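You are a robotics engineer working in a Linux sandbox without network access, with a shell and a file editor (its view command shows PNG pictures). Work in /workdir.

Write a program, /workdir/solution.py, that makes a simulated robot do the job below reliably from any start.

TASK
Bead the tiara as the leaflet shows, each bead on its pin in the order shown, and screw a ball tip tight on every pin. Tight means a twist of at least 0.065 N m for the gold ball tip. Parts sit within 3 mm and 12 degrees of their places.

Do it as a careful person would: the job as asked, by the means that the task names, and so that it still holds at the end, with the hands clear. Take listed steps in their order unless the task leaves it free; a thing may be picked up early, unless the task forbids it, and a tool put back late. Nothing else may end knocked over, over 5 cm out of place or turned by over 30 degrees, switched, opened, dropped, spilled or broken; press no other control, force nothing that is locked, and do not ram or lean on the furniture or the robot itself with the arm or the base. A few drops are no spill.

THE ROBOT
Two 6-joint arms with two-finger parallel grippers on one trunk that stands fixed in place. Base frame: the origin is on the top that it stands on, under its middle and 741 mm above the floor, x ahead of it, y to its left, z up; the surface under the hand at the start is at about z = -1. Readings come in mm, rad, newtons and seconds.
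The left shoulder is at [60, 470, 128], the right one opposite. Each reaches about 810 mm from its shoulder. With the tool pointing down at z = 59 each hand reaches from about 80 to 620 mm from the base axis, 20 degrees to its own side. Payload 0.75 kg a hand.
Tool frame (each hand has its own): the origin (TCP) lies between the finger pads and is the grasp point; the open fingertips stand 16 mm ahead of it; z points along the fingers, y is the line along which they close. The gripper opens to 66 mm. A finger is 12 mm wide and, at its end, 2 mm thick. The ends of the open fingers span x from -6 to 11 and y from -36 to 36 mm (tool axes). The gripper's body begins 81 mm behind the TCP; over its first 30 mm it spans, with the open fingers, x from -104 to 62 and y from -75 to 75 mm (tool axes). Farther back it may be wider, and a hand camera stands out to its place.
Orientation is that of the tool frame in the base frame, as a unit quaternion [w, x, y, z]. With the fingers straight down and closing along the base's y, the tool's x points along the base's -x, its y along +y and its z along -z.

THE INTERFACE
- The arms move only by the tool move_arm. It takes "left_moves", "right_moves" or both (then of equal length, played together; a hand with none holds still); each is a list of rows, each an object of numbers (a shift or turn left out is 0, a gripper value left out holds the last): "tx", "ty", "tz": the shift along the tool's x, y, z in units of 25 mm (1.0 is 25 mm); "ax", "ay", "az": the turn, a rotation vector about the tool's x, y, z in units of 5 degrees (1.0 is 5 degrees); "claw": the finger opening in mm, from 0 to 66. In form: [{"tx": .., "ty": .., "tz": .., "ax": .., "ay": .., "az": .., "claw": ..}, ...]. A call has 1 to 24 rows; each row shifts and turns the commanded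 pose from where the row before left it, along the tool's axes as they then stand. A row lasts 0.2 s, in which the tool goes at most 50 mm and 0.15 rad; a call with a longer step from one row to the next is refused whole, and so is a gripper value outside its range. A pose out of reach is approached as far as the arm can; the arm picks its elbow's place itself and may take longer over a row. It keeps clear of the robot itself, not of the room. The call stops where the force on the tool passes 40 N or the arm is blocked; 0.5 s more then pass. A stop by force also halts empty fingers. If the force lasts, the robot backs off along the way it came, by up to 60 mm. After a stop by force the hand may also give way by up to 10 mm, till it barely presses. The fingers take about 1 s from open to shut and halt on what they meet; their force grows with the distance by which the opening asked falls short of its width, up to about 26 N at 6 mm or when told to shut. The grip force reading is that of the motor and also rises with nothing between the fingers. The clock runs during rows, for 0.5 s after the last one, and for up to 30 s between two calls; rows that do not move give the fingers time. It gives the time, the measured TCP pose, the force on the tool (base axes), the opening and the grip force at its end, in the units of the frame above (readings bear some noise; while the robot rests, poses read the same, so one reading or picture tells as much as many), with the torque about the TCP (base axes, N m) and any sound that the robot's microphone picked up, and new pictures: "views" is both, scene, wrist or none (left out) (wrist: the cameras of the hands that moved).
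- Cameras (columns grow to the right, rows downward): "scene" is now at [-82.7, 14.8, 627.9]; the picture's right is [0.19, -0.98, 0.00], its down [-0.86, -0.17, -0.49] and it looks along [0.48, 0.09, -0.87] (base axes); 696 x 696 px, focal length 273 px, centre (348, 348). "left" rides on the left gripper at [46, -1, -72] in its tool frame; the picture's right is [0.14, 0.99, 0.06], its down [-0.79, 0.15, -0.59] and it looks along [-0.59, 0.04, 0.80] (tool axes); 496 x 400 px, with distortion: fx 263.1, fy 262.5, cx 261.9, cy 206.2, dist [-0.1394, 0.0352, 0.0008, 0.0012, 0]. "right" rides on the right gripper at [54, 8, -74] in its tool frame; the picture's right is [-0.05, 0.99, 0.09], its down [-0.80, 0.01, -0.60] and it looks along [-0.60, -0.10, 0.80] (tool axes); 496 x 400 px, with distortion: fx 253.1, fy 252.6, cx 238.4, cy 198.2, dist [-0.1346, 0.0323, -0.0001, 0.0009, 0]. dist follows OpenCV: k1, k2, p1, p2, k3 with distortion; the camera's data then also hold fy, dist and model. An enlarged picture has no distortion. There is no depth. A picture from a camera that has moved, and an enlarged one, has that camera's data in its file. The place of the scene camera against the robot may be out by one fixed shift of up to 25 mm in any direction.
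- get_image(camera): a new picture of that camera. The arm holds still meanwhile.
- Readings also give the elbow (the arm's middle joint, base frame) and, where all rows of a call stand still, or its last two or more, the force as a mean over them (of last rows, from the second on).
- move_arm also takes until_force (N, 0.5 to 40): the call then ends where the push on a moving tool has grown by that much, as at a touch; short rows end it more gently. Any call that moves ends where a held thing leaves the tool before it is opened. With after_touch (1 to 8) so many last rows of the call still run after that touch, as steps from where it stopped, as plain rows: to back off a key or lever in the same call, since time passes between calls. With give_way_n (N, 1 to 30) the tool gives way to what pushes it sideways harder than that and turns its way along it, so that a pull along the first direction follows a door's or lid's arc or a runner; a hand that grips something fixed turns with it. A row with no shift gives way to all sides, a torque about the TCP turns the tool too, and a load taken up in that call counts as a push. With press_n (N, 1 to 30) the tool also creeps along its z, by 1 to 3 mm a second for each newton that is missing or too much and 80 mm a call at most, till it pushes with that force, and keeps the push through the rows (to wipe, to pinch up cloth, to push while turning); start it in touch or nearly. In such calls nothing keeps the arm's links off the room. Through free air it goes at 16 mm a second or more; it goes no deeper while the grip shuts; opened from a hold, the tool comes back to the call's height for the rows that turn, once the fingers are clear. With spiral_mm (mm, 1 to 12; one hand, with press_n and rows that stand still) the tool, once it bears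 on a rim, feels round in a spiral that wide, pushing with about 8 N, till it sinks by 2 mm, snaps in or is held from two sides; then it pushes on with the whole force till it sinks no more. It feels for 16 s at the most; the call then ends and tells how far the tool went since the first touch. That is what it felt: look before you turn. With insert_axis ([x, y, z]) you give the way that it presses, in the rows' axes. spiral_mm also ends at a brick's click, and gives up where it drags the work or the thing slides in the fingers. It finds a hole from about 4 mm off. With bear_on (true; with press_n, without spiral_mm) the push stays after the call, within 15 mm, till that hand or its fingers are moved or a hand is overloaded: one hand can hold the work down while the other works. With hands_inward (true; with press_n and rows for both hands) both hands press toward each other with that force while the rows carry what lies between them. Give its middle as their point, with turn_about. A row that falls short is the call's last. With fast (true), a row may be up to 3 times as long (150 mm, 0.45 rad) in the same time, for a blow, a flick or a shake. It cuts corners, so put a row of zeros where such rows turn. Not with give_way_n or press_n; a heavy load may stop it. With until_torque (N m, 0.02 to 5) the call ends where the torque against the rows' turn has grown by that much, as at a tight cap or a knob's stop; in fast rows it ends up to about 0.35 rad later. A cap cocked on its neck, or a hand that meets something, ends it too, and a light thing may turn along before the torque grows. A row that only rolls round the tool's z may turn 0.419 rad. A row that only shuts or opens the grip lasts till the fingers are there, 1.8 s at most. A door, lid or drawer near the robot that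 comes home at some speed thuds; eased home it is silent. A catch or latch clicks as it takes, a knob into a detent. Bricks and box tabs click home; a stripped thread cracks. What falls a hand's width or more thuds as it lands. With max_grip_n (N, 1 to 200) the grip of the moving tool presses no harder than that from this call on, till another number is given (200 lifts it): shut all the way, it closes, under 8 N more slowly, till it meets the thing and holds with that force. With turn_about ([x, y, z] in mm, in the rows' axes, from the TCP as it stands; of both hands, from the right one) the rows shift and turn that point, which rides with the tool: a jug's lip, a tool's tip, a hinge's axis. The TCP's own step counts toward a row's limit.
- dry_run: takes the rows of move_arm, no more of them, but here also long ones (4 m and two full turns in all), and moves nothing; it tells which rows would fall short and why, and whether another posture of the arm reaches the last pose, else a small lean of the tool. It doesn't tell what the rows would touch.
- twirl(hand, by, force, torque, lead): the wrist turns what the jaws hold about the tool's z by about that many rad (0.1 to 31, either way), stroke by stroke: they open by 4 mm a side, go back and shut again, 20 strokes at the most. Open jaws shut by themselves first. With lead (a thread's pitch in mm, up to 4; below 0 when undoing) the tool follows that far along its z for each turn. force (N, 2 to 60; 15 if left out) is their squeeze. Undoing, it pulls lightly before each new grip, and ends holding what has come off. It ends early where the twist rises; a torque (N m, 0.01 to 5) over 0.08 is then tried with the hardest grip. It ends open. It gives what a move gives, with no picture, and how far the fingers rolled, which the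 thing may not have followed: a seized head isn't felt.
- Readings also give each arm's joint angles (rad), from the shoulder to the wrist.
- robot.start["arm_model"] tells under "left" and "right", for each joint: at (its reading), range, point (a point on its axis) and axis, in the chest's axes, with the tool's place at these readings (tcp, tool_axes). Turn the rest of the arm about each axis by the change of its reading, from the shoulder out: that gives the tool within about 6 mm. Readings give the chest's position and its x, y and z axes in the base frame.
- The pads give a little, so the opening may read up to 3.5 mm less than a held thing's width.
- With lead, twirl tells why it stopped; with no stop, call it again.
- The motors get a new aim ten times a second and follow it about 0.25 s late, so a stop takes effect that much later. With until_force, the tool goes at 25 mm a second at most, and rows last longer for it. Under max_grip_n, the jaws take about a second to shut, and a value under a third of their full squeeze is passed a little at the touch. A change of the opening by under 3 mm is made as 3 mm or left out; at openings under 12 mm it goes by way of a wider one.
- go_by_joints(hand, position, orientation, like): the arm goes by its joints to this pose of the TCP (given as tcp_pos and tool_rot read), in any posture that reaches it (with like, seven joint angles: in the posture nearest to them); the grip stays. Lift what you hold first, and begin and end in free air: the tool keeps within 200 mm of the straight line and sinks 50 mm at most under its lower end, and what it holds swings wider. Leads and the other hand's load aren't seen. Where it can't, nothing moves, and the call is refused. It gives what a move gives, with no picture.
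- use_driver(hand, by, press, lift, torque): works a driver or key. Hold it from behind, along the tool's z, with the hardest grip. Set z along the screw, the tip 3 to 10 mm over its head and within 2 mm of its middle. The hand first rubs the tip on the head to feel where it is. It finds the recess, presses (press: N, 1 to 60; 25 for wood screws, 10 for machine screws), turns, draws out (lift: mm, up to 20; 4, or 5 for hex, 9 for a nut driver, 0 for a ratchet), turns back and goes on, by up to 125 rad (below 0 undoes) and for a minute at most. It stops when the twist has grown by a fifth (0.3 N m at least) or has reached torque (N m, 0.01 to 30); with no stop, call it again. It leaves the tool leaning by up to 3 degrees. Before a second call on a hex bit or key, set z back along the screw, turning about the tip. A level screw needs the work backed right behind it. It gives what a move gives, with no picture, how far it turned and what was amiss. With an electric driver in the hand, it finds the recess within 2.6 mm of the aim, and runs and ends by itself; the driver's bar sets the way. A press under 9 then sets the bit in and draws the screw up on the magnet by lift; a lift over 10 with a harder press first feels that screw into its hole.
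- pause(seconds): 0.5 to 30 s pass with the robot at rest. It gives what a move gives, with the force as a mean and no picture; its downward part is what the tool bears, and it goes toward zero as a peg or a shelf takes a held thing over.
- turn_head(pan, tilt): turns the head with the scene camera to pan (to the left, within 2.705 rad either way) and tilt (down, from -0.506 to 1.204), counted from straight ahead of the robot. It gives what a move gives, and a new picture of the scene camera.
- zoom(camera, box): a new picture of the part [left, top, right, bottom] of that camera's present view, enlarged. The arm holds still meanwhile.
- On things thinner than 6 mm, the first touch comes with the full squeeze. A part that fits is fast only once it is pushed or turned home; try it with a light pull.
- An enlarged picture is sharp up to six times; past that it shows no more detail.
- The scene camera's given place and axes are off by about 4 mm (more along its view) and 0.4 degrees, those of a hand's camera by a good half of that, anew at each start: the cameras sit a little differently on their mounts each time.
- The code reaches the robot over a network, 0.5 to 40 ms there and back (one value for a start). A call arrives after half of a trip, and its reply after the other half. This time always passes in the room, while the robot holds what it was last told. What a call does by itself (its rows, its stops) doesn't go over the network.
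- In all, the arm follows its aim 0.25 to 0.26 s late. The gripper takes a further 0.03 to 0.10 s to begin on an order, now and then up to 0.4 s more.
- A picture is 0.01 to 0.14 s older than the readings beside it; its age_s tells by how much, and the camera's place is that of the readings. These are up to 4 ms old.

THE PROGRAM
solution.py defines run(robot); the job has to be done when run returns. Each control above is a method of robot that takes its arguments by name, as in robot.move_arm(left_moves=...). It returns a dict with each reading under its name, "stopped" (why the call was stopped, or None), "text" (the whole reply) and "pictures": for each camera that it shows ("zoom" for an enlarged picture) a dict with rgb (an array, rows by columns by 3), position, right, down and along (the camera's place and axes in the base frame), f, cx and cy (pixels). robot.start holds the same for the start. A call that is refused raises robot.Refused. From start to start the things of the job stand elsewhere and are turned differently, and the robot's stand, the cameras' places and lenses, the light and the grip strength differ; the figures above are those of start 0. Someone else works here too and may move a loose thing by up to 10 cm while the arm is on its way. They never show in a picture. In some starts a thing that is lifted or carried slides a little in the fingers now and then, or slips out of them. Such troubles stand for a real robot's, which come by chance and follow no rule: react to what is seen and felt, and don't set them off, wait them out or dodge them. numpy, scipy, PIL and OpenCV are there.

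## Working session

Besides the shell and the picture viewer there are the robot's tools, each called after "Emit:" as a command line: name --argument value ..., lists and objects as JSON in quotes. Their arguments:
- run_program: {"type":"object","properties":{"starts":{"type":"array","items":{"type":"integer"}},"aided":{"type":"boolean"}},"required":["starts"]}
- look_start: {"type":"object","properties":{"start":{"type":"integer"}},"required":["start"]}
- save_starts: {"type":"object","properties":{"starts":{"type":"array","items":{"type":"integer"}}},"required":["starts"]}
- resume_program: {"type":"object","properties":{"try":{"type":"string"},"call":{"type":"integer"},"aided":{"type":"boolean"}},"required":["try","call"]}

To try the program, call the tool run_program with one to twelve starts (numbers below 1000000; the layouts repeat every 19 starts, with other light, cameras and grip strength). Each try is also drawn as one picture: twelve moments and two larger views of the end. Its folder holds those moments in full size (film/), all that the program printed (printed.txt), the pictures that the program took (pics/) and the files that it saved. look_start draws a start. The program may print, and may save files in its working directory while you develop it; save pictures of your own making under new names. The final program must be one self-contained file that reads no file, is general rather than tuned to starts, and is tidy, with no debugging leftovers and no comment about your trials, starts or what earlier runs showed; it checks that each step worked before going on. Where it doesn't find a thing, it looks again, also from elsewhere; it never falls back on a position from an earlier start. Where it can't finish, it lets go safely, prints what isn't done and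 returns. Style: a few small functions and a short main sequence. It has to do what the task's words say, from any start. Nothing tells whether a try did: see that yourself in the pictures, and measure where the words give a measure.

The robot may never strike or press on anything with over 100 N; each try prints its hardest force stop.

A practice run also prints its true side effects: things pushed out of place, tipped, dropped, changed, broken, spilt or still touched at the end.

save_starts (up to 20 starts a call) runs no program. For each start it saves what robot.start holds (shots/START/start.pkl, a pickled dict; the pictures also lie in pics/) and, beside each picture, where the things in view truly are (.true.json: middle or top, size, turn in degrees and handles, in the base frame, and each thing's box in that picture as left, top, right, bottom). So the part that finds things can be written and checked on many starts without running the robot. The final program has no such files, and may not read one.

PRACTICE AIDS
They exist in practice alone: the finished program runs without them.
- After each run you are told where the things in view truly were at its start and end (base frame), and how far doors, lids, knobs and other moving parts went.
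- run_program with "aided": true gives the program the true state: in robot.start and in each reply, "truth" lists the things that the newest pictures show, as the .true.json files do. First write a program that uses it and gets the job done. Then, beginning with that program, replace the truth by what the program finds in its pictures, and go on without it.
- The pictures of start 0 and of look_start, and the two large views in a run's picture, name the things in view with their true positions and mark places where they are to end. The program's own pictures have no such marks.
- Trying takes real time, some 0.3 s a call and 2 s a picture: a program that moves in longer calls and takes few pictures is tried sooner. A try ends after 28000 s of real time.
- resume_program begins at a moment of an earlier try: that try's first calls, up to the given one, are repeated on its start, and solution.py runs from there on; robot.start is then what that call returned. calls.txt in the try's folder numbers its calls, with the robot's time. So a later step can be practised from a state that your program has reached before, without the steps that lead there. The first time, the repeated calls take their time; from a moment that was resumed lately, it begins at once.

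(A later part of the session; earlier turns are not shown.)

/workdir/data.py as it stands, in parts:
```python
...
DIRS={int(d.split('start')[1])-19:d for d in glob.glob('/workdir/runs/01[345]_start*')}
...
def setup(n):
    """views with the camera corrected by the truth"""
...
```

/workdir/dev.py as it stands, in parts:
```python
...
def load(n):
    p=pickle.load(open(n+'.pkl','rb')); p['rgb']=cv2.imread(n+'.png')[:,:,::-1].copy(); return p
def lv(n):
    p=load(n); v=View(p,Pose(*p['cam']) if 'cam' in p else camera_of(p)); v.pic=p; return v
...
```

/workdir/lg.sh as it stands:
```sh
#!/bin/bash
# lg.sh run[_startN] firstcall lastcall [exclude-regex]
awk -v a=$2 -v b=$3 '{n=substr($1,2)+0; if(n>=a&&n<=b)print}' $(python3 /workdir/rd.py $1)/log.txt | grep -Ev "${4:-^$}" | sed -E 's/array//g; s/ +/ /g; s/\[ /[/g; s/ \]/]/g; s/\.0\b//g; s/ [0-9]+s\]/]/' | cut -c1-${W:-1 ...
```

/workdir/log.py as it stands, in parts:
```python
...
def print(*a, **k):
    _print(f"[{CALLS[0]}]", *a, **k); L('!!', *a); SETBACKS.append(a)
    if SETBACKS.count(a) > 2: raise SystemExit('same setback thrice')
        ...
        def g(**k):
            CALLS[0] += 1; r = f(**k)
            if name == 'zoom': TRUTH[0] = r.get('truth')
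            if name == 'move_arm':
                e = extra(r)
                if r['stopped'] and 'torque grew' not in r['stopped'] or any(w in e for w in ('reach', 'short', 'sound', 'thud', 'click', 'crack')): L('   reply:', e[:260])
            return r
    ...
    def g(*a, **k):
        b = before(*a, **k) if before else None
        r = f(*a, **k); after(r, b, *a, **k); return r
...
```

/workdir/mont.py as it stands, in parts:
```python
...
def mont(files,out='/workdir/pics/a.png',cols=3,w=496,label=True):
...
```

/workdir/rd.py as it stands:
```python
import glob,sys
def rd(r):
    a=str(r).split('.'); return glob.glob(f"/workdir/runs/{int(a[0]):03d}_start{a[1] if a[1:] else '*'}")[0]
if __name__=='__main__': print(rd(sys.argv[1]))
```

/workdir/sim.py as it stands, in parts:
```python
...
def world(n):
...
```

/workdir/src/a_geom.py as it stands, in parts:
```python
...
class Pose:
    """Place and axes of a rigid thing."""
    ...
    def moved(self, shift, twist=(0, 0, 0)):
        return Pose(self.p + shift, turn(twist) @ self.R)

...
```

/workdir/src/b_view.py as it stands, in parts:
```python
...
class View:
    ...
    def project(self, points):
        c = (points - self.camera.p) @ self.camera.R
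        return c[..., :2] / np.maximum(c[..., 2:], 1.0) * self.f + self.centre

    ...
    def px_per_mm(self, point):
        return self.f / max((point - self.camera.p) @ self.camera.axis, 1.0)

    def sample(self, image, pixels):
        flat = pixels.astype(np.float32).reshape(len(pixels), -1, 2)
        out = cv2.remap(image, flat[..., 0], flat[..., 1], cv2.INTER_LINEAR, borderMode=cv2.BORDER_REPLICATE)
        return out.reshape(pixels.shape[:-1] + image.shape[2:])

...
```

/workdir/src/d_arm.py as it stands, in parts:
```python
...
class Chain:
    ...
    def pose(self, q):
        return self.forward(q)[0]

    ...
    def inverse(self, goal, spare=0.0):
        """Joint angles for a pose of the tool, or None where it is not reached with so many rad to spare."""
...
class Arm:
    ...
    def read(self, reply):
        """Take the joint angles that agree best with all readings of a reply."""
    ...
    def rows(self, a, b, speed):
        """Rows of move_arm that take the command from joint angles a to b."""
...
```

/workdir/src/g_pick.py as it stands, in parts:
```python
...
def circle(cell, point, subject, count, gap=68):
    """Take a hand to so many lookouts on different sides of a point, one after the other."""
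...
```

View /workdir/pics/a.png

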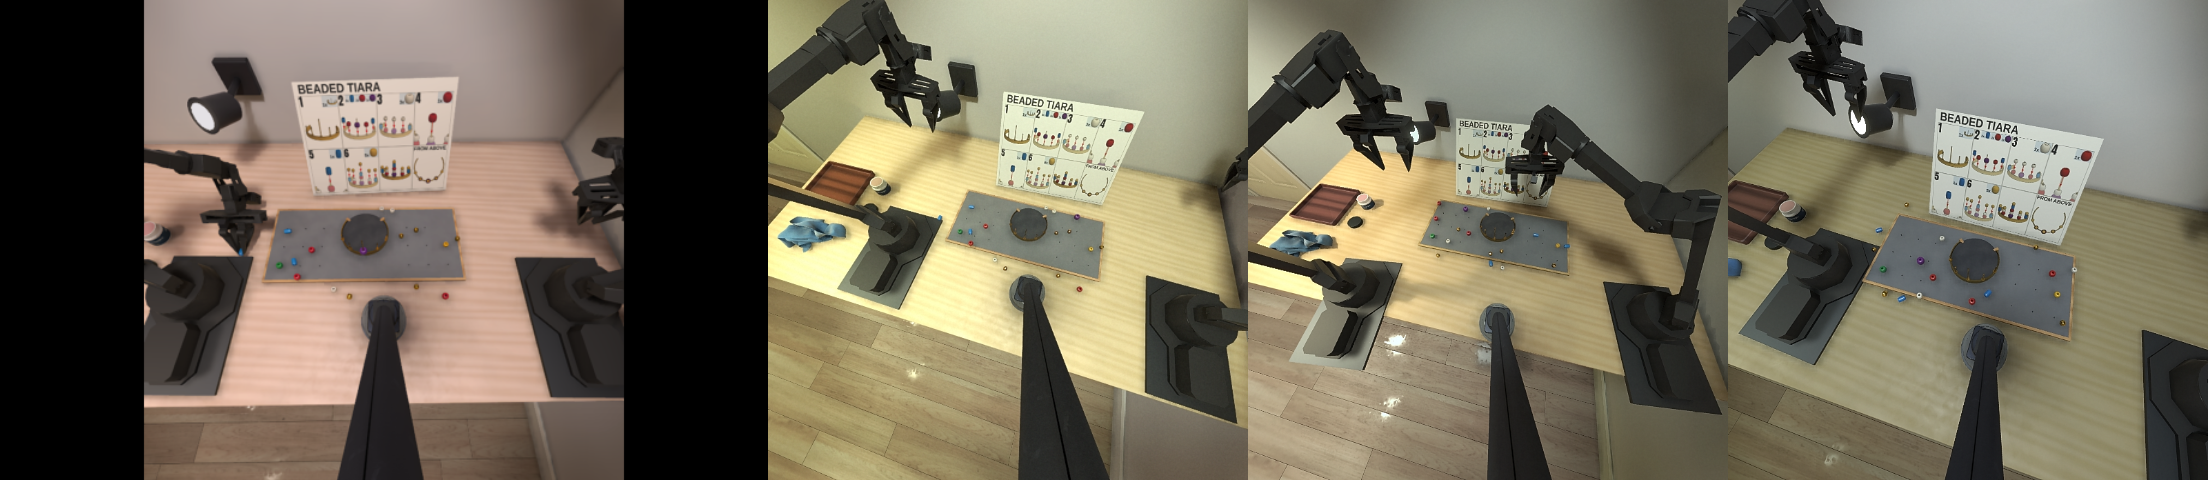

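```bash
cd /workdir && cat data.py; cat > t2.py <<'E'
from sim import *
ims=[];rows=[]
for n in range(19):
    c=world(n); T,V,tr,shift,sh=setup(n); v=V['mid']
    kit=T.pose if any('band' in t['name'] for t in tr) else c.tiara.pose
    if not any('band' in t['name'] for t in tr): v.camera=v.camera.moved(c.tiara.pose.p-T.pose.p)
    rgb=np.exp(v.log)-15; im=rgb[:,:,::-1].clip(0,255).astype(np.uint8).copy()
    p=c.bench.leaflet.pose([60,350,300]); u=v.project(p); r=100*v.px_per_mm(p); cv2.circle(im,tuple(int(x) for x in u),int(r),(0,0,255),1)
    ims.append(im[:300,:300]); rows.append((n,v.camera.p,v.camera.R,v.f,v.centre,c.tiara.pose.p,c.tiara.pose.R,c.bench.leaflet.pose.p,c.bench.leaflet.pose.R))
pickle.dump(rows,open('pics/lamp.pkl','wb'))
mont(ims,cols=7,w=240)
E
timeout 550 python3 t2.py
```

```text
from dev import *
import re
DIRS={int(d.split('start')[1])-19:d for d in glob.glob('/workdir/runs/01[345]_start*')}
def truth(n):
    T=pickle.load(open(DIRS[n]+'/T.pkl','rb'))+pickle.load(open(f'/workdir/shots/{n}/start.pkl','rb')).get('truth',[])
    for f in glob.glob(f'/workdir/shots/{n}/pics/*.true.json'):
        import json; j=json.load(open(f)); T+=j if isinstance(j,list) else j.get('things',[])
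    out=[]
    for t in T:
        if not any(o['name']==t['name'] and np.linalg.norm(np.subtract(o['centre'],t['centre']))<4 for o in out): out.append(t)
    return out
def find_tiara(v,T):
    found=[]
    for rise in(-45,0,45):
        P=v.align(T,Pose([290,15,5+rise]),170)
        found+=[v.fit(T,v.align(T,P.moved(0,UP*a),12),[4,4,3,2,2],[20,20,20,.005,.005,.05]) for a in(-.1,0,.1)]
    return max(found,key=lambda f:f[1])
SIZE={}
def setup(n):
    """views with the camera corrected by the truth"""
    f=f'/workdir/pics/setup{n}.pkl'; T=Tiara(); tr=truth(n)
    if not os.path.exists(f):
        v=lv(DIRS[n]+'/mid'); tt=[t for t in tr if 'band' in t['name']]
        T.size=tt[0]['size'][0]/141 if tt else {5:1.03,7:.955,13:.98,18:.95}[n]
        P,sh=find_tiara(v,T); shift=np.zeros(3)
        if tt: shift=np.array(tt[0]['centre'],float)+P.R[:,0]*15*T.size-UP*46*T.size-P.p
        else: shift=UP*({5:7,7:1,13:3,18:3}[n]-P.p[2])
        pickle.dump((T.size,P.p+shift,P.R,shift,sh),open(f,'wb'))
    T.size,p,R,shift,sh=pickle.load(open(f,'rb')); T.pose=Pose(p,R)
    V={k:lv(DIRS[n]+'/'+k) for k in['mid']+[f'tile{i}' for i in range(6)]}
    for v in V.values(): v.camera=v.camera.moved(shift)
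    return T,V,tr,shift,sh
```

View /workdir/pics/a.png

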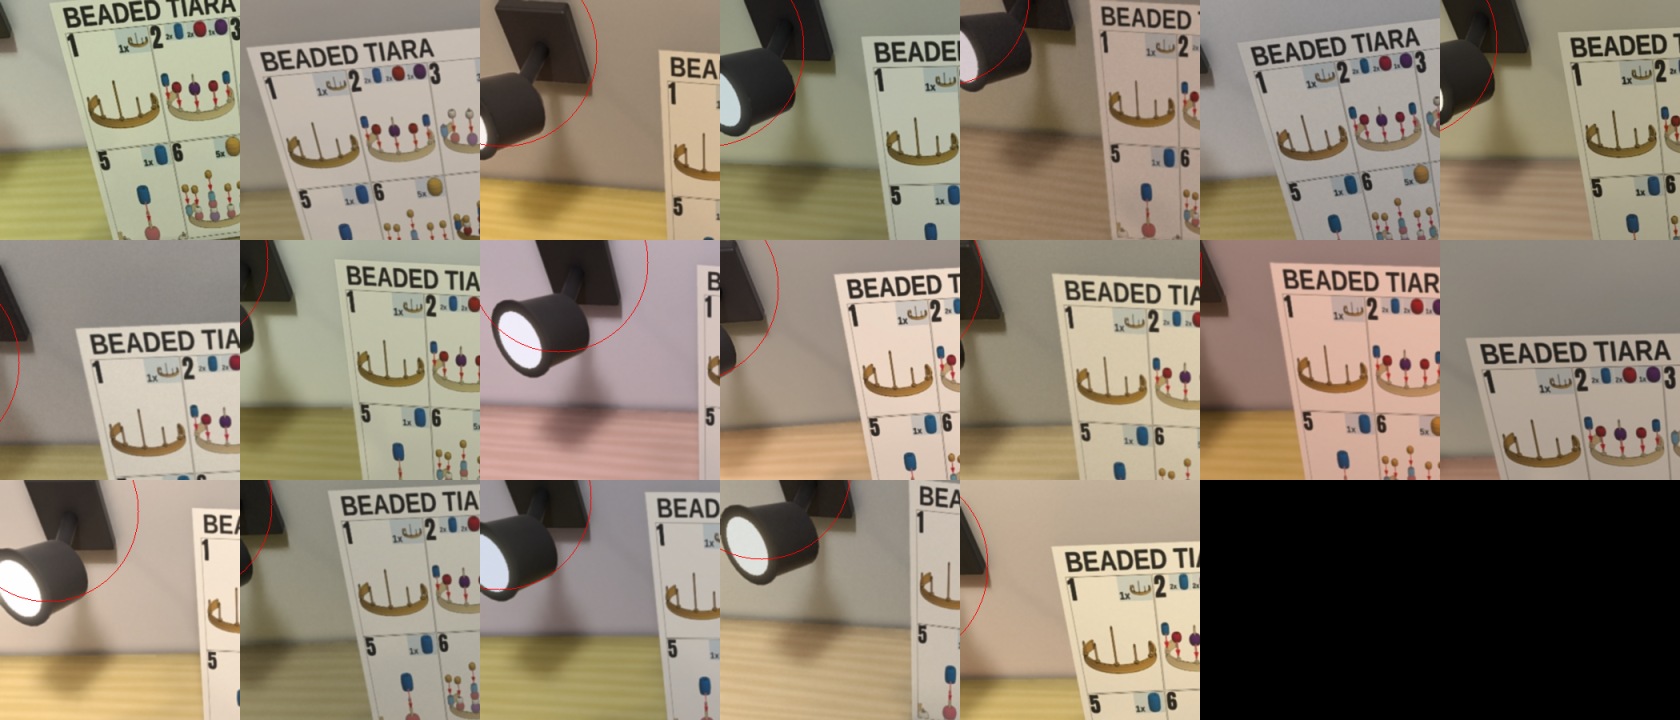

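```bash
cd /workdir && ls runs/013_start19/pics runs/013_start19 2>/dev/null | head -40; cat > t2.py <<'E'
from data import *
import json
rows=pickle.load(open('pics/lamp.pkl','rb')); ims=[]; obs=[]
for n,cp,cR,f,ce,tp,tR,lp,lR in rows:
    fs=sorted(glob.glob(DIRS[n]+'/pics/*scene.png'))
    if not fs: print(n,'none'); continue
    im=cv2.imread(fs[-1]); ims.append(im[40:300,0:260])
print(fs); mont(ims,cols=7,w=240)
E
timeout 550 python3 t2.py
```

```text
runs/013_start19:
T.pkl
calls.txt
film.png
mid.pkl
mid.png
printed.txt
solution.py
tile0.pkl
tile0.png
tile1.pkl
tile1.png
tile2.pkl
tile2.png
tile3.pkl
tile3.png
tile4.pkl
tile4.png
tile5.pkl
tile5.png
wide.pkl
wide.png
0 none
1 none
2 none
3 none
4 none
5 none
6 none
7 none
8 none
9 none
10 none
11 none
12 none
13 none
14 none
15 none
16 none
17 none
18 none
[]Traceback (most recent call last):
  File "/workdir/t2.py", line 8, in <module>
    print(fs); mont(ims,cols=7,w=240)
               ~~~~^^^^^^^^^^^^^^^^^^
  File "/workdir/mont.py", line 14, in mont
    cv2.imwrite(out,np.vstack(rows))
                    ~~~~~~~~~^^^^^^
    return _nx.concatenate(arrs, 0, dtype=dtype, casting=casting)
           ~~~~~~~~~~~~~~~^^^^^^^^^^^^^^^^^^^^^^^^^^^^^^^^^^^^^^^
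ValueError: need at least one array to concatenate
```

View /workdir/pics/a.png

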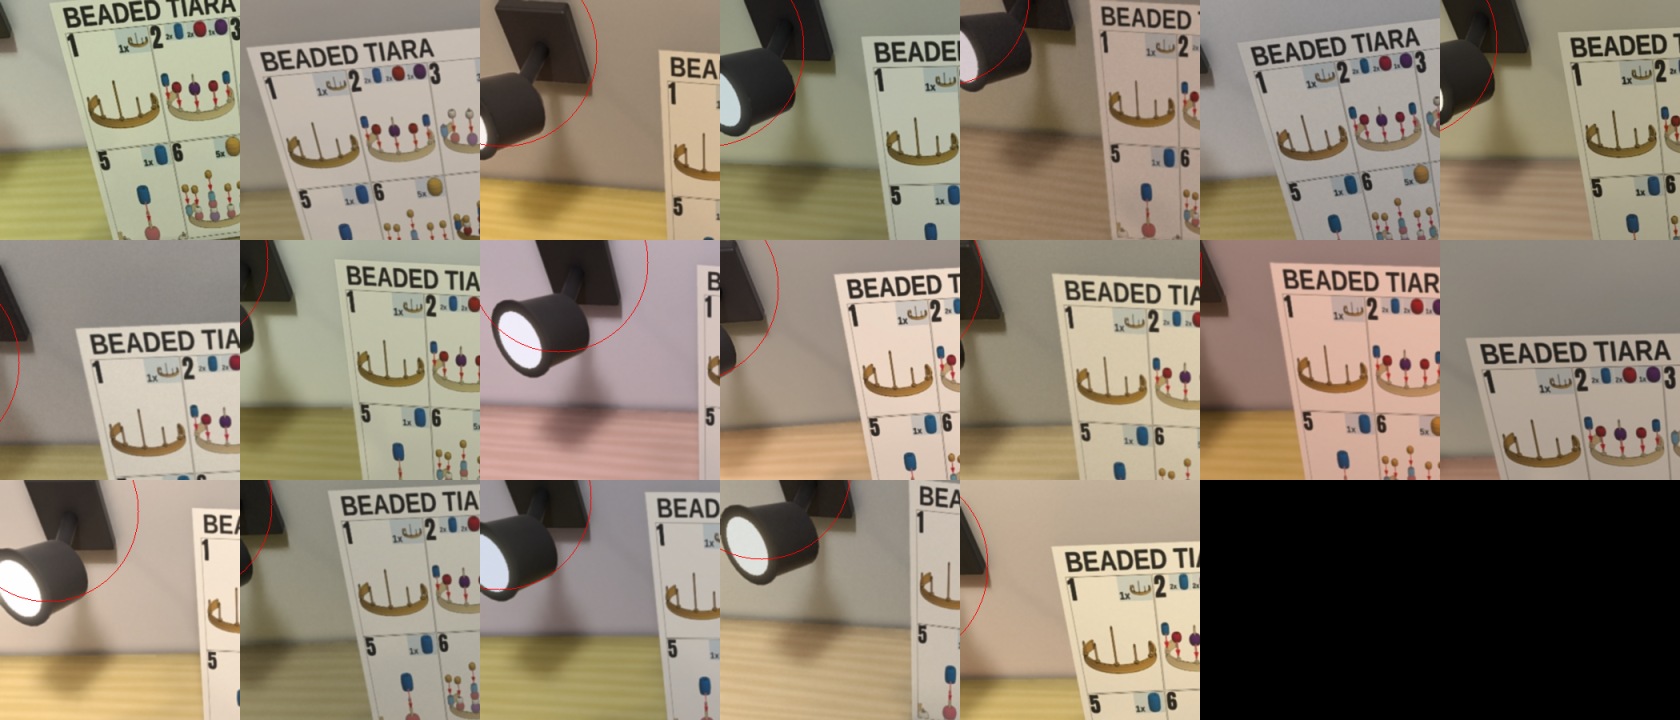

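```bash
cd /workdir && cat > t2.py <<'E'
from data import *
rows=pickle.load(open('pics/lamp.pkl','rb')); ims=[]; obs=[]
for n,cp,cR,f,ce,tp,tR,lp,lR in rows:
    v=lv(DIRS[n]+'/wide'); m=lv(DIRS[n]+'/mid'); v.camera=v.camera.moved(cp-m.camera.p); im=v.pic['rgb'][:,:,::-1].copy(); g=im.max(2)
    dark=(g<75).astype(np.uint8); cs,h=cv2.findContours(dark,cv2.RETR_CCOMP,cv2.CHAIN_APPROX_NONE)
    for c,hh in zip(cs,h[0]):
        if hh[3]>=0 and 250<cv2.contourArea(c)<3000:
            e=cv2.fitEllipse(c)
            if e[0][0]<300 and e[0][1]<300 and g[int(e[0][1]),int(e[0][0])]>190 and abs(np.pi*e[1][0]*e[1][1]/4/cv2.contourArea(c)-1)<.05:
                obs.append((n,v,np.array(e[0]),e[1],Pose(tp,tR),Pose(lp,lR))); cv2.ellipse(im,e,(0,0,255))
    ims.append(im[40:300,60:320])
print([o[0] for o in obs])
for name,k in (('kit',4),('leaf',5)):
    r=least_squares(lambda x:np.ravel([o[1].project(o[k](x))-o[2] for o in obs]),[100,350,250]); print(name,r.x,r.fun.reshape(-1,2).round().T, np.sqrt(np.diag(np.linalg.inv(r.jac.T@r.jac))*np.mean(r.fun**2)))
    print([round(o[3][1]/o[1].px_per_mm(o[k](r.x))) for o in obs])
mont(ims,cols=7,w=240)
E
timeout 550 python3 t2.py
```

```text
[3, 6, 7, 9, 15, 16]
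kit [179.46 365.87 244.35] [[-1. -4.  7. -1. -1. -1.]
 [-3. -3.  7. -2.  1. -1.]] [31.26 19.73 20.55]
[75, 76, 83, 78, 84, 80]
leaf [176.18 455.09 166.24] [[-13. -15.  14.  15.   0.   2.]
 [  5.   9.   7. -14.  -3.  -3.]] [165.74  97.44 107.24]
[91, 92, 101, 99, 105, 100]
```

View /workdir/pics/a.png

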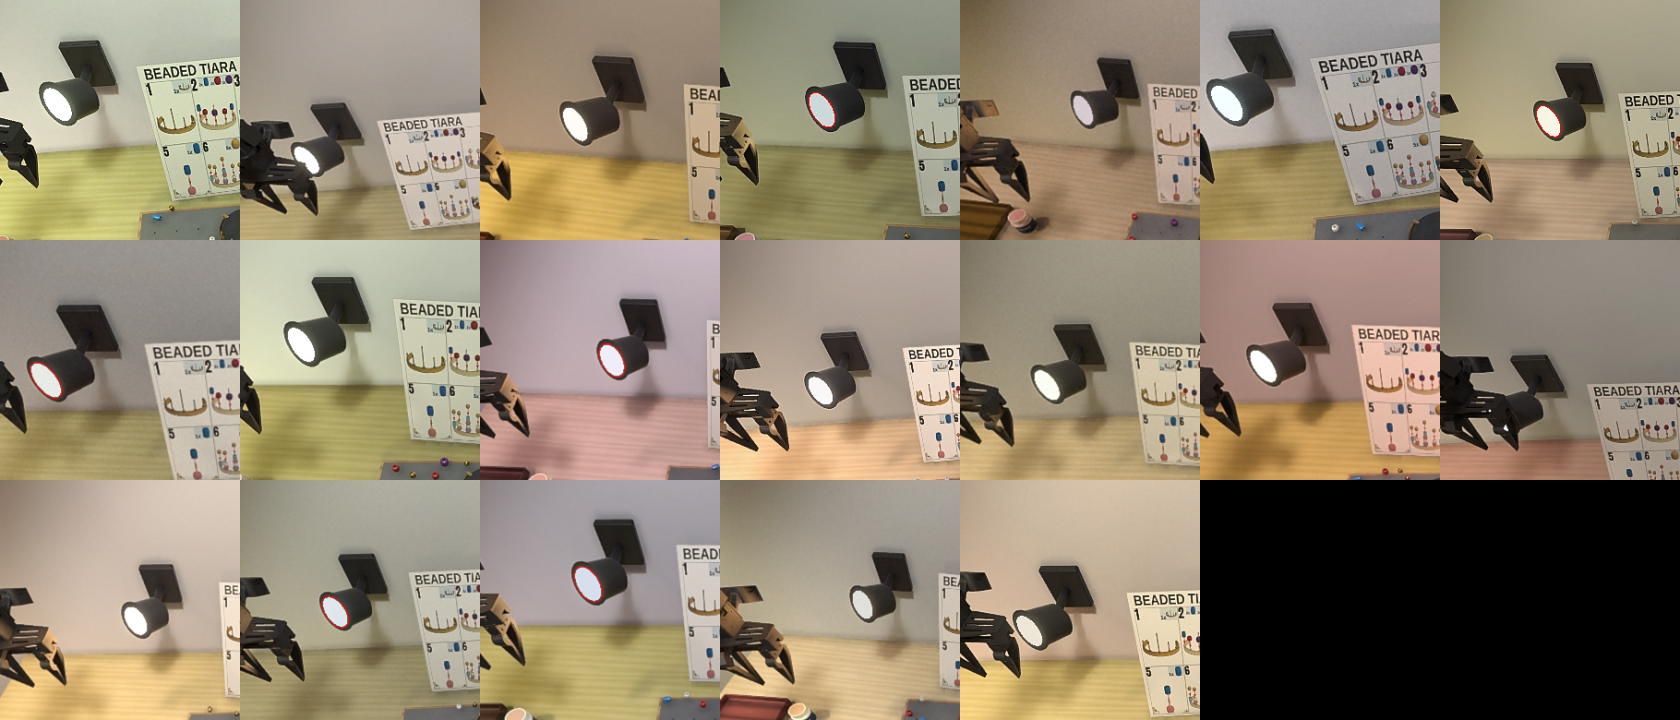

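```bash
cd /workdir && sed -i 's/g<75/g<130/; s/-1)<.05/-1)<.08/' t2.py && cat >> t2.py <<'E'
r=least_squares(lambda x:np.ravel([o[1].project(o[4](x))-o[2] for o in obs]),[100,350,250]); ims=[]
for n,v,u,ax,kit,lf in obs:
    d=v.f*80/ax[1]; p=v.camera(np.r_[(u-v.centre)/v.f,1]*v.camera.inverse()(kit(r.x))[2]); print(n,kit.inverse()(p).round(),'leaf top in kit',kit.inverse()(lf([[150,210,260],[150,-210,260]]))[:,0].round())
    im=v.pic['rgb'][:,:,::-1].copy()
    for x in (300,350,400):
        q=v.project(kit(np.array([[x,600,-11],[x,-700,-11]]))); cv2.line(im,tuple(q[0].astype(int)),tuple(q[1].astype(int)),(0,0,255))
    ims.append(im[60:330,40:680])
cv2.imwrite('pics/a.png',np.vstack([np.hstack(ims[i:i+3]) for i in (0,3,6,9)]))
E
timeout 550 python3 t2.py
```

```text
[0, 1, 2, 3, 4, 5, 6, 7, 8, 9, 10, 11, 12, 14, 15, 16, 17, 18]
kit [196.33 374.69 230.8 ] [[-1. -0. -0.  1. -1. -9. -3. 10.  0. -0. -1.  1.  3. -0.  0. -0. -0.  1.]
 [-1.  0. -1. -2.  1. -8. -1.  7. -0. -1. -0.  1.  2. -0.  3.  1.  1.  1.]] [16.48 10.79 10.76]
[83, 87, 76, 77, 80, 78, 78, 82, 80, 77, 79, 81, 83, 82, 82, 80, 79, 80]
leaf [ 38.42 379.95 244.88] [[ -6.  -3.  16. -12. -13. -21. -14.  11.  -1.  15.  10.   0.   4.  10.  -0.   3.   2.  15.]
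 [  8.   1.  -5.  11.   3.   8.  12.  20. -11. -10.  -6. -11.  -6.  -9.  -2.  -1.  -8.   5.]] [43.49 28.   28.35]
[80, 86, 76, 74, 79, 74, 75, 79, 81, 78, 79, 82, 83, 82, 82, 79, 80, 78]
0 [194. 372. 230.] leaf top in kit [283. 311.]
1 [197. 374. 231.] leaf top in kit [307. 324.]
2 [195. 374. 230.] leaf top in kit [317. 314.]
3 [193. 377. 229.] leaf top in kit [281. 325.]
4 [199. 373. 232.] leaf top in kit [296. 310.]
5 [183. 361. 225.] leaf top in kit [277. 317.]
6 [194. 369. 230.] leaf top in kit [268. 302.]
7 [208. 392. 236.] leaf top in kit [276. 298.]
8 [196. 375. 231.] leaf top in kit [320. 288.]
9 [195. 374. 230.] leaf top in kit [321. 292.]
10 [196. 373. 231.] leaf top in kit [317. 313.]
11 [198. 376. 231.] leaf top in kit [322. 277.]
12 [200. 380. 233.] leaf top in kit [314. 288.]
14 [195. 374. 230.] leaf top in kit [316. 284.]
15 [201. 375. 233.] leaf top in kit [316. 320.]
16 [198. 375. 232.] leaf top in kit [303. 297.]
17 [198. 374. 232.] leaf top in kit [317. 280.]
18 [198. 378. 232.] leaf top in kit [296. 315.]
```

View /workdir/pics/a.png

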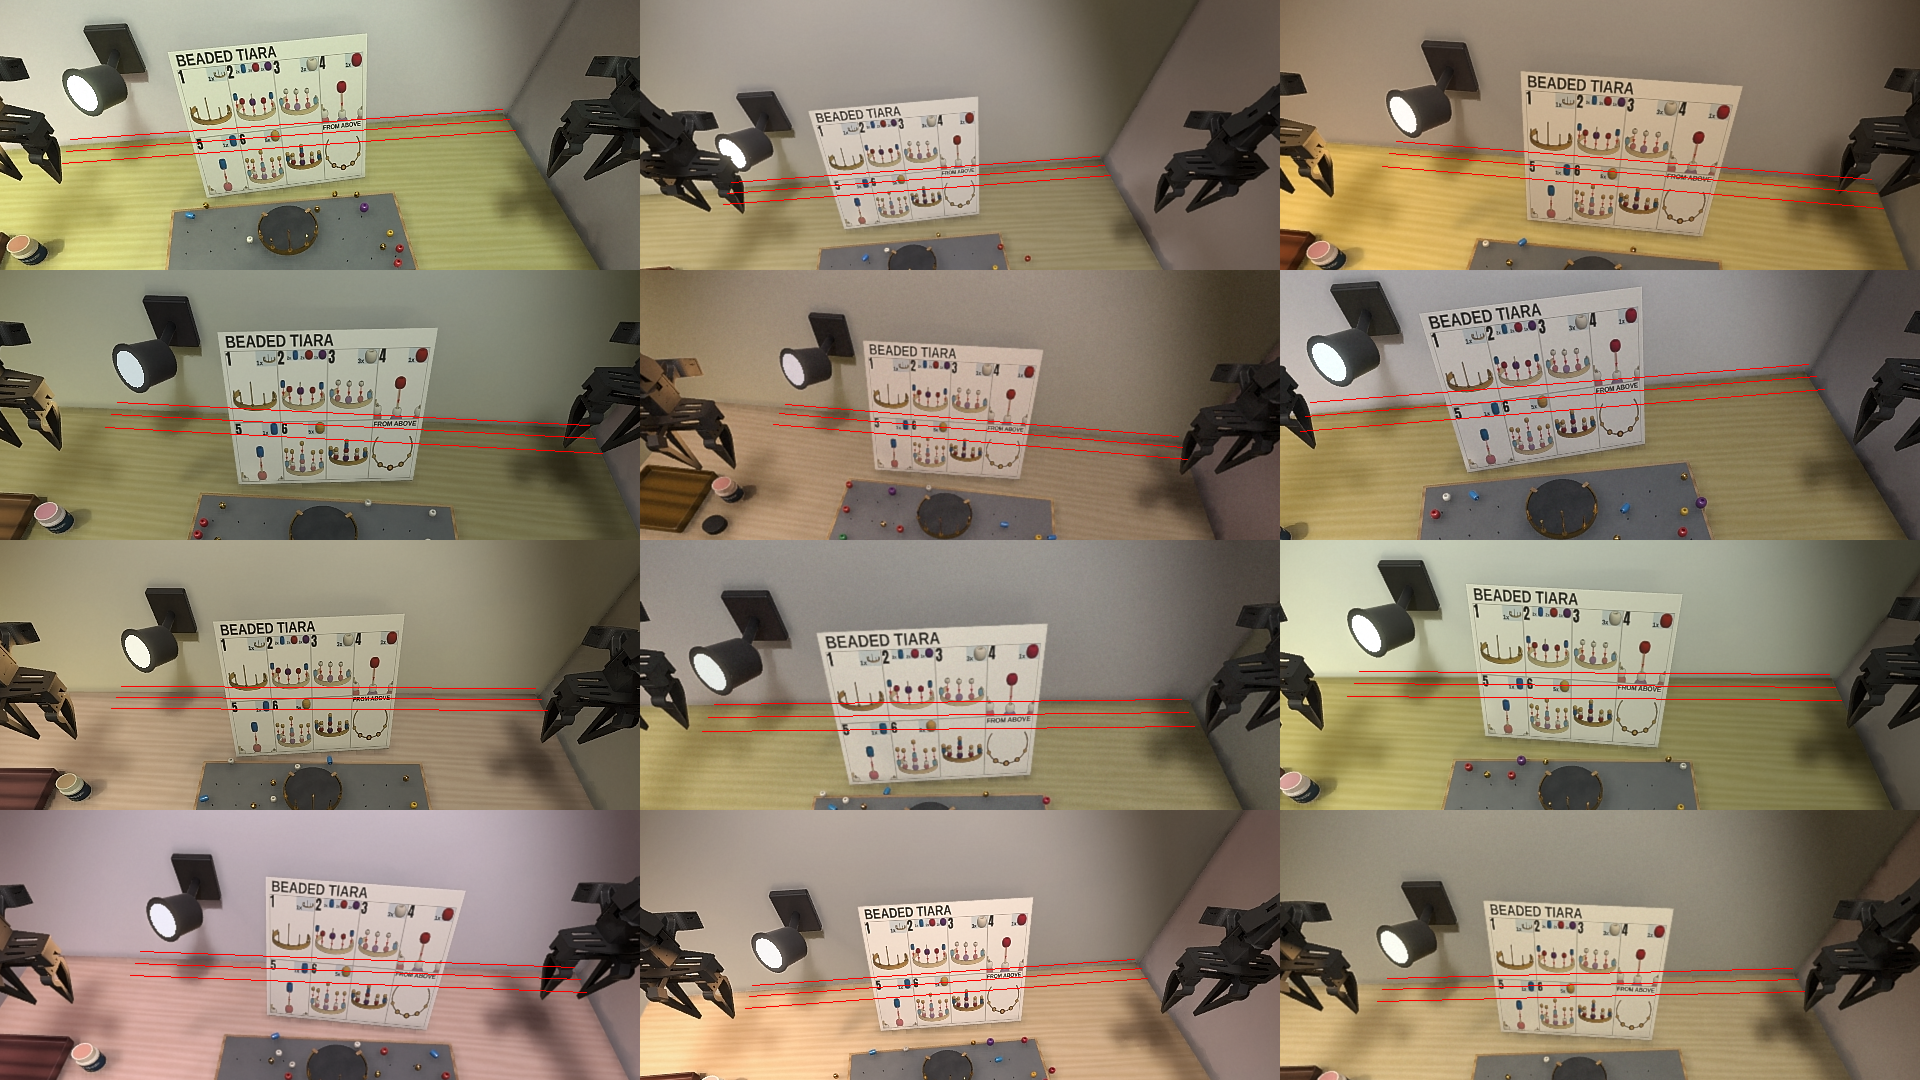

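```bash
cd /workdir && python3 - <<'E'
s=open('t2.py').read().split("r=least_squares(lambda x:np.ravel([o[1].project(o[4](x))")[0].replace("print([o[0] for o in obs])","obs=[o for o in obs if o[0] not in (5,7,18)]")
s+='''
ims=[]
for n,v,u,ax,kit,lf in obs:
    X,Y=np.meshgrid(np.arange(250,-350,-3.),np.arange(900,250,-3.),indexing='ij'); P=kit(np.stack([X,Y,X*0-11],-1)); im=v.sample(v.pic['rgb'],v.project(P))[:,:,::-1].copy()
    for y in (400,500,600): im[:,(900-y)//3]=(0,0,255)
    im[250//3]=(0,0,255); ims.append(im)
mont(ims,cols=8,w=216)
'''
open('t2.py','w').write(s)
E
timeout 550 python3 t2.py
```

```text
kit [186.49 368.06 237.41] [[-1. -1. -0.  1. -1. -2.  0.  0. -1.  1.  2.  0.  1.  1. -0.]
 [-2.  0. -0. -2.  1. -2. -0. -1. -0.  1.  2. -1.  2.  1.  1.]] [7.33 4.67 4.71]
[82, 85, 75, 76, 79, 77, 79, 76, 77, 79, 82, 80, 81, 79, 77]
leaf [ 18.53 370.19 252.84] [[ -5.  -3.  15. -11. -14. -13.  -3.  15.  10.  -1.   2.  11.   0.   3.   1.]
 [ 10.   3.  -2.  13.   4.  15.  -8.  -8.  -4.  -9.  -3.  -6.   0.   2.  -6.]] [39.8  25.86 25.78]
[78, 83, 74, 72, 77, 73, 79, 76, 77, 80, 81, 80, 80, 77, 78]
```

View /workdir/pics/a.png

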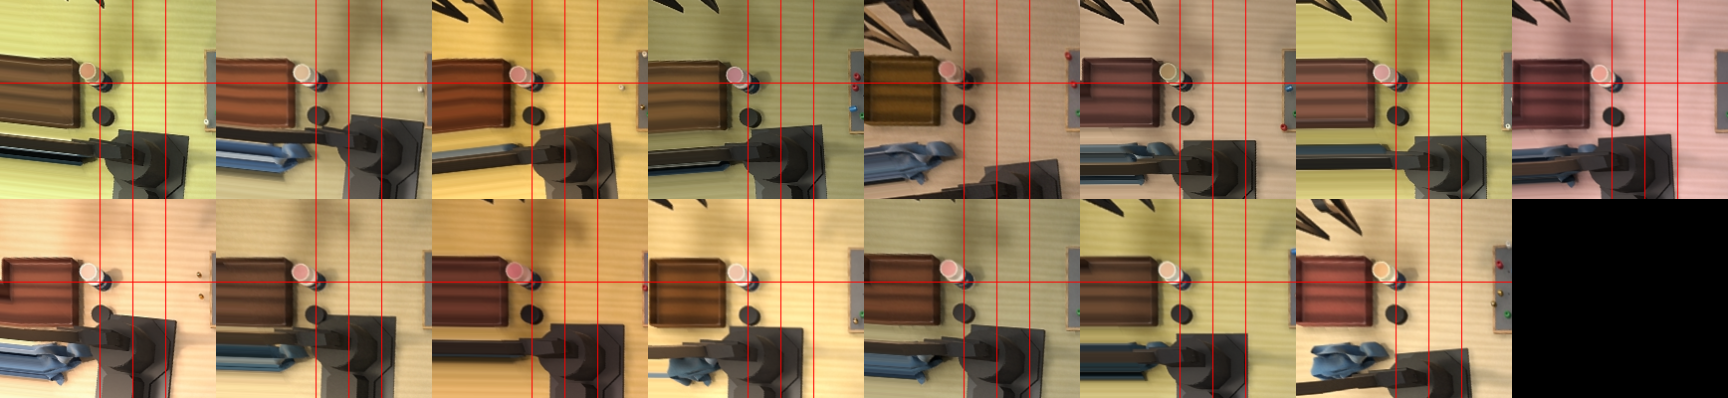

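```bash
cd /workdir && cp -r src old/src7 && python3 - <<'E'
s=open('t2.py').read().split("for name,k in")[0]
s+='''
ims=[]
for n,v,u,ax,kit,lf in obs:
    im=v.pic['rgb'][:,:,::-1].copy()
    for p,r in (((218,368,256),70),((300,368,256),70)):
        p=kit(p); cv2.circle(im,tuple(v.project(p).round().astype(int)),int(r*v.px_per_mm(p)*1.15),(0,0,255))
    q=v.project(kit([[380,368,z] for z in (200,250,300,350)]))
    for a in q: cv2.circle(im,tuple(a.round().astype(int)),1,(0,255,0))
    x,y=u.astype(int); ims.append(im[max(y-90,0):y+50,x-55:x+85])
mont(ims[:8],cols=4,w=330)
'''
open('t2.py','w').write(s)
E
timeout 550 python3 t2.py
```

```text
(no output)
```

View /workdir/pics/a.png

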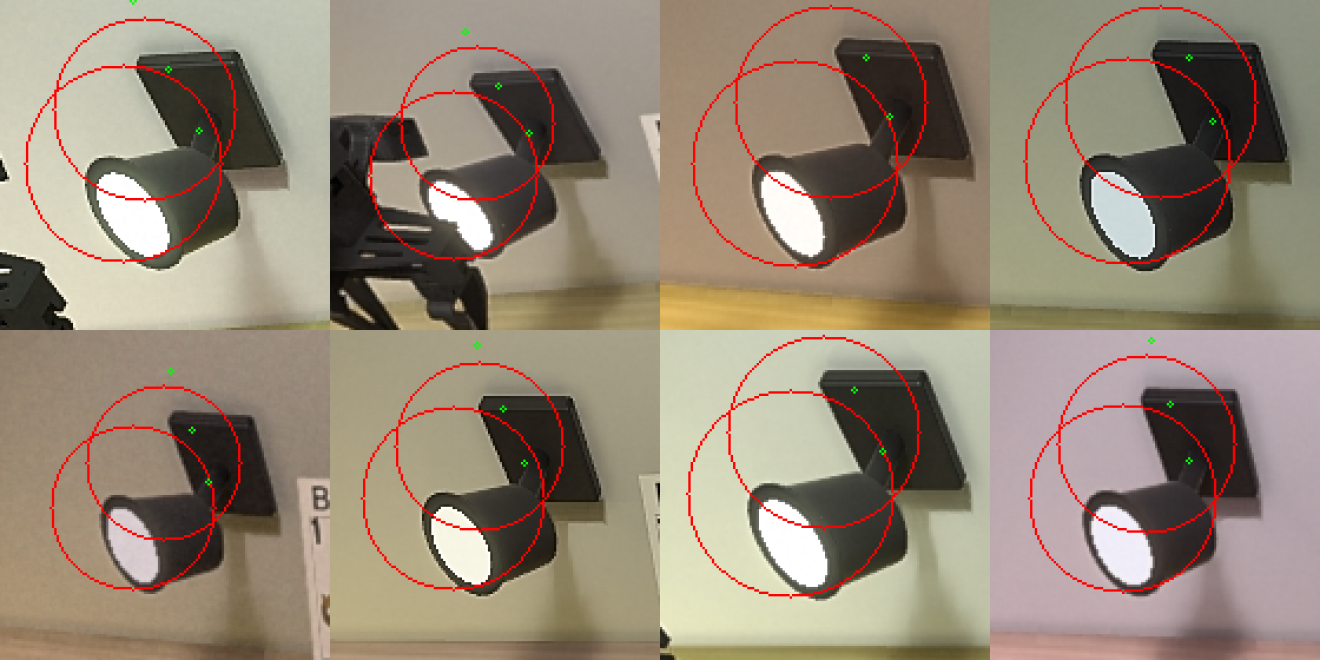

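```bash
cd /workdir && W=170 ./lg.sh 34.40 596 660 'learn|plan|survey' | head -40; echo; W=170 ./lg.sh 34.40 850 922 'learn|plan|survey' | head -50
```

```text
[596 v139] along True [0.5 1.7 8.9] F [-0.4, 0.4, -3.6] true[0.6 -0.6 3.8] tilt 5 yaw -98
[599 v139] start True off [0.4 0.2 0.7]
[601 v140] top (([0.7, -0.3, 0.]), 'in tool', ([1.6, 1.2, 7.4])) 0.77 true[2.4 -3.5 -0.4] tilt 0 yaw -106
[604 v140] stroke 269/270 drift [1.4 -0.1 0.9] w 12.2 F [-2, -3.6, -0.8] T 0.03
[607 v141] top (([2.2, -0.2, -0.]), 'in tool', ([1.1, -0.2, 8.1])) 0.73 true[2.7 -3.3 -0.4] tilt 0 yaw -20
[609 v141] stroke 269/270 drift [0.3 -0.1 -0.1] w 12.9 F [-1.1, -1.8, 0.1] T 0.01
[612 v142] top (([-0.2, 0.3, -0.]), 'in tool', ([1.2, -0.4, 7.8])) 0.67 true[0.5 -2.1 -1.4] tilt 0 yaw 70
[614 v142] stroke 269/270 drift [-0.2 0. -0.] w 12.9 F [-0.4, -3.3, 0.3] T 0.02
[617 v143] top (([-0.4, 0.2, -0.]), 'in tool', ([0.1, -0.2, 7.7])) 0.58 true[-0.3 -2.4 -1.4] tilt 0 yaw 160
[619 v143] stroke 32/270 STOP drift [1.6 -1.3 0.1] w 12.9 F [-0.2, -0.2, 0] T -0.05
[622 v144] top (([-0., -0., -0.]), 'in tool', ([-0.9, 0. , 7.2])) 0.58 true[0.1 -2.6 -2.4] tilt 0 yaw 130
[625 v144] stroke 32/270 STOP drift [-1.2 1. 0.6] w 12.9 F [-0.3, -0.7, 1.1] T -0.03
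[628 v145] top (([0.3, 0.3, -0.]), 'in tool', ([2.1, 1.5, 7.8])) 0.55 true[1.1 -2.6 -2.4] tilt 0 yaw 129
[631 v145] reply: right joints allow a turn about the tool's z of: [3.665, -2.443] | stopped in row 6 (right hand): the held thing left the tool; the commanded pose is no
[631 v145] !! ball tip for the right outer pin: the right arm was stopped in row 6 (right hand): the held thing left the tool; the commanded pose is now the measured one
[643 v153] top (([-1.6, 3.7, -0.]), 'in tool', ([-4.8, 3.1, 68.5])) 0.71 true[0.8 2.1 -2.4] tilt 0 yaw 129
[645 v154] top (([-0.5, 5. , -0.]), 'in tool', ([-1.2, -2.3, 31.7])) 0.67 true[0.8 2.1 -2.4] tilt 0 yaw 129
[649 v155] top (([0.4, 0.1, -0.]), 'in tool', ([-0. , 0.5, 8.2])) 0.61 true[1.4 -2.8 -2.4] tilt 0 yaw 129
[651 v155] stroke 34/270 STOP drift [0.3 -0.5 -0.] w 12.9 F [-0.9, -1.6, -1.3] T -0.02
[654 v156] top (([-0.5, -0. , -0.]), 'in tool', ([0. , -1.3, 8.])) 0.59 true[-0.1 -2.9 -2.4] tilt 0 yaw 128
[657 v156] stroke 33/270 STOP drift [-1.5 0.7 -0.] w 12.9 F [0.6, -0.8, 0.3] T -0.04
[660 v157] top (([0.2, -0.1, -0.]), 'in tool', ([1.8, 1.4, 8.])) 0.58 true[0.4 -2.9 -2.4] tilt 0 yaw 128

[854 v192] enter 0 misses [-0. 0.2 -2.9] [0. -0.3 -1.8] [-0.2 0.3 2.9] F [1.7, 5.9, 1.7]
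[855 v192] stroke 74/74 drift [-0. 0.1 -0.] w 12.9 F [1.2, 5.8, 0.1] T -0.01
[856 v193] held 1.10 [0.1 -0.2 10.6] moved [-0.2 0.1 0.4] lean 1 az -94 true[1.5 -2.2 -0.6] tilt 0 yaw -71
[858 v194] along True [0.3 -0.2 4.8] F [1.1, 0.6, -3.4] true[0.3 -2.3 3.8] tilt 1 yaw -96
[861 v194] start True off [-0.3 0.3 -0.2]
[863 v195] top (([-0.8, 1.3, -0.]), 'in tool', ([1.3, -0.3, 13.2])) 0.82 true[1.3 -0.9 -0.8] tilt 0 yaw -70
[868 v195] stroke 270/270 drift [0.5 -0.7 -0.7] w 13.3 F [-0.3, -1.1, 1.4] T 0.01
[871 v196] top (([-0.2, 0.9, -0.]), 'in tool', ([1.2, -0.4, 6.4])) 0.70 true[1.1 -1.3 -1.8] tilt 0 yaw 18
[874 v196] stroke 269/270 drift [0.1 0.5 -0.3] w 13.3 F [-1.6, -1.6, 0.5] T 0.01
[877 v197] top (([1.5, 2. , -0.]), 'in tool', ([1.5, 0.3, 8.2])) 0.61 true[2.4 -1.2 -2.8] tilt 0 yaw 109
[879 v197] stroke 270/270 drift [-0.5 -1.2 0.1] w 12.9 F [-0.2, -0.5, -0.4] T 0.05
[882 v198] top (([-0.3, 0.1, -0.]), 'in tool', ([1.7, 0.4, 7.9])) 0.49 true[0.8 -2.2 -2.8] tilt 0 yaw -162
[886 v198] stroke 36/270 STOP drift [3.5 -0.4 -0.1] w 12.2 F [1.5, 1.4, 3.1] T -0.02
[889 v199] top (([0.1, 0.6, -0.]), 'in tool', ([-0.8, -1.3, 8.])) 0.50 true[1.2 -2.3 -2.8] tilt 0 yaw 166
[893 v199] !! ball tip for the centre pin: no ball tip is felt on the centre pin
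[906 v207] top (([-2.2, -1.7, -0.]), 'in tool', ([3. , -5.7, 67.2])) 0.52 true[0. -4.9 -2.8] tilt 0 yaw 169
[908 v208] top (([-2.4, -3.4, -0.]), 'in tool', ([2. , -0.3, 30.2])) 0.61 true[0. -4.9 -2.8] tilt 0 yaw 169
[912 v209] top (([-0.2, -0.4, -0.]), 'in tool', ([1.5, -0.5, 8.6])) 0.49 true[2.5 -1.5 -2.8] tilt 0 yaw 169
[914 v209] stroke 7/270 STOP drift [0.8 0.2 -0.1] w 12.9 F [-0.3, 1.7, -0.6] T -0.14
[917 v210] top (([0.9, 1.1, -0.]), 'in tool', ([1.3, 0.1, 8.5])) 0.49 true[3.6 -0.1 -2.8] tilt 0 yaw 164
[919 v210] stroke 16/270 STOP drift [-2. -0.7 0.2] w 12.6 F [-1.1, -1.8, 0.3] T -0.1
[922 v210] !! The tiara is finished.
[922 v210] END
```

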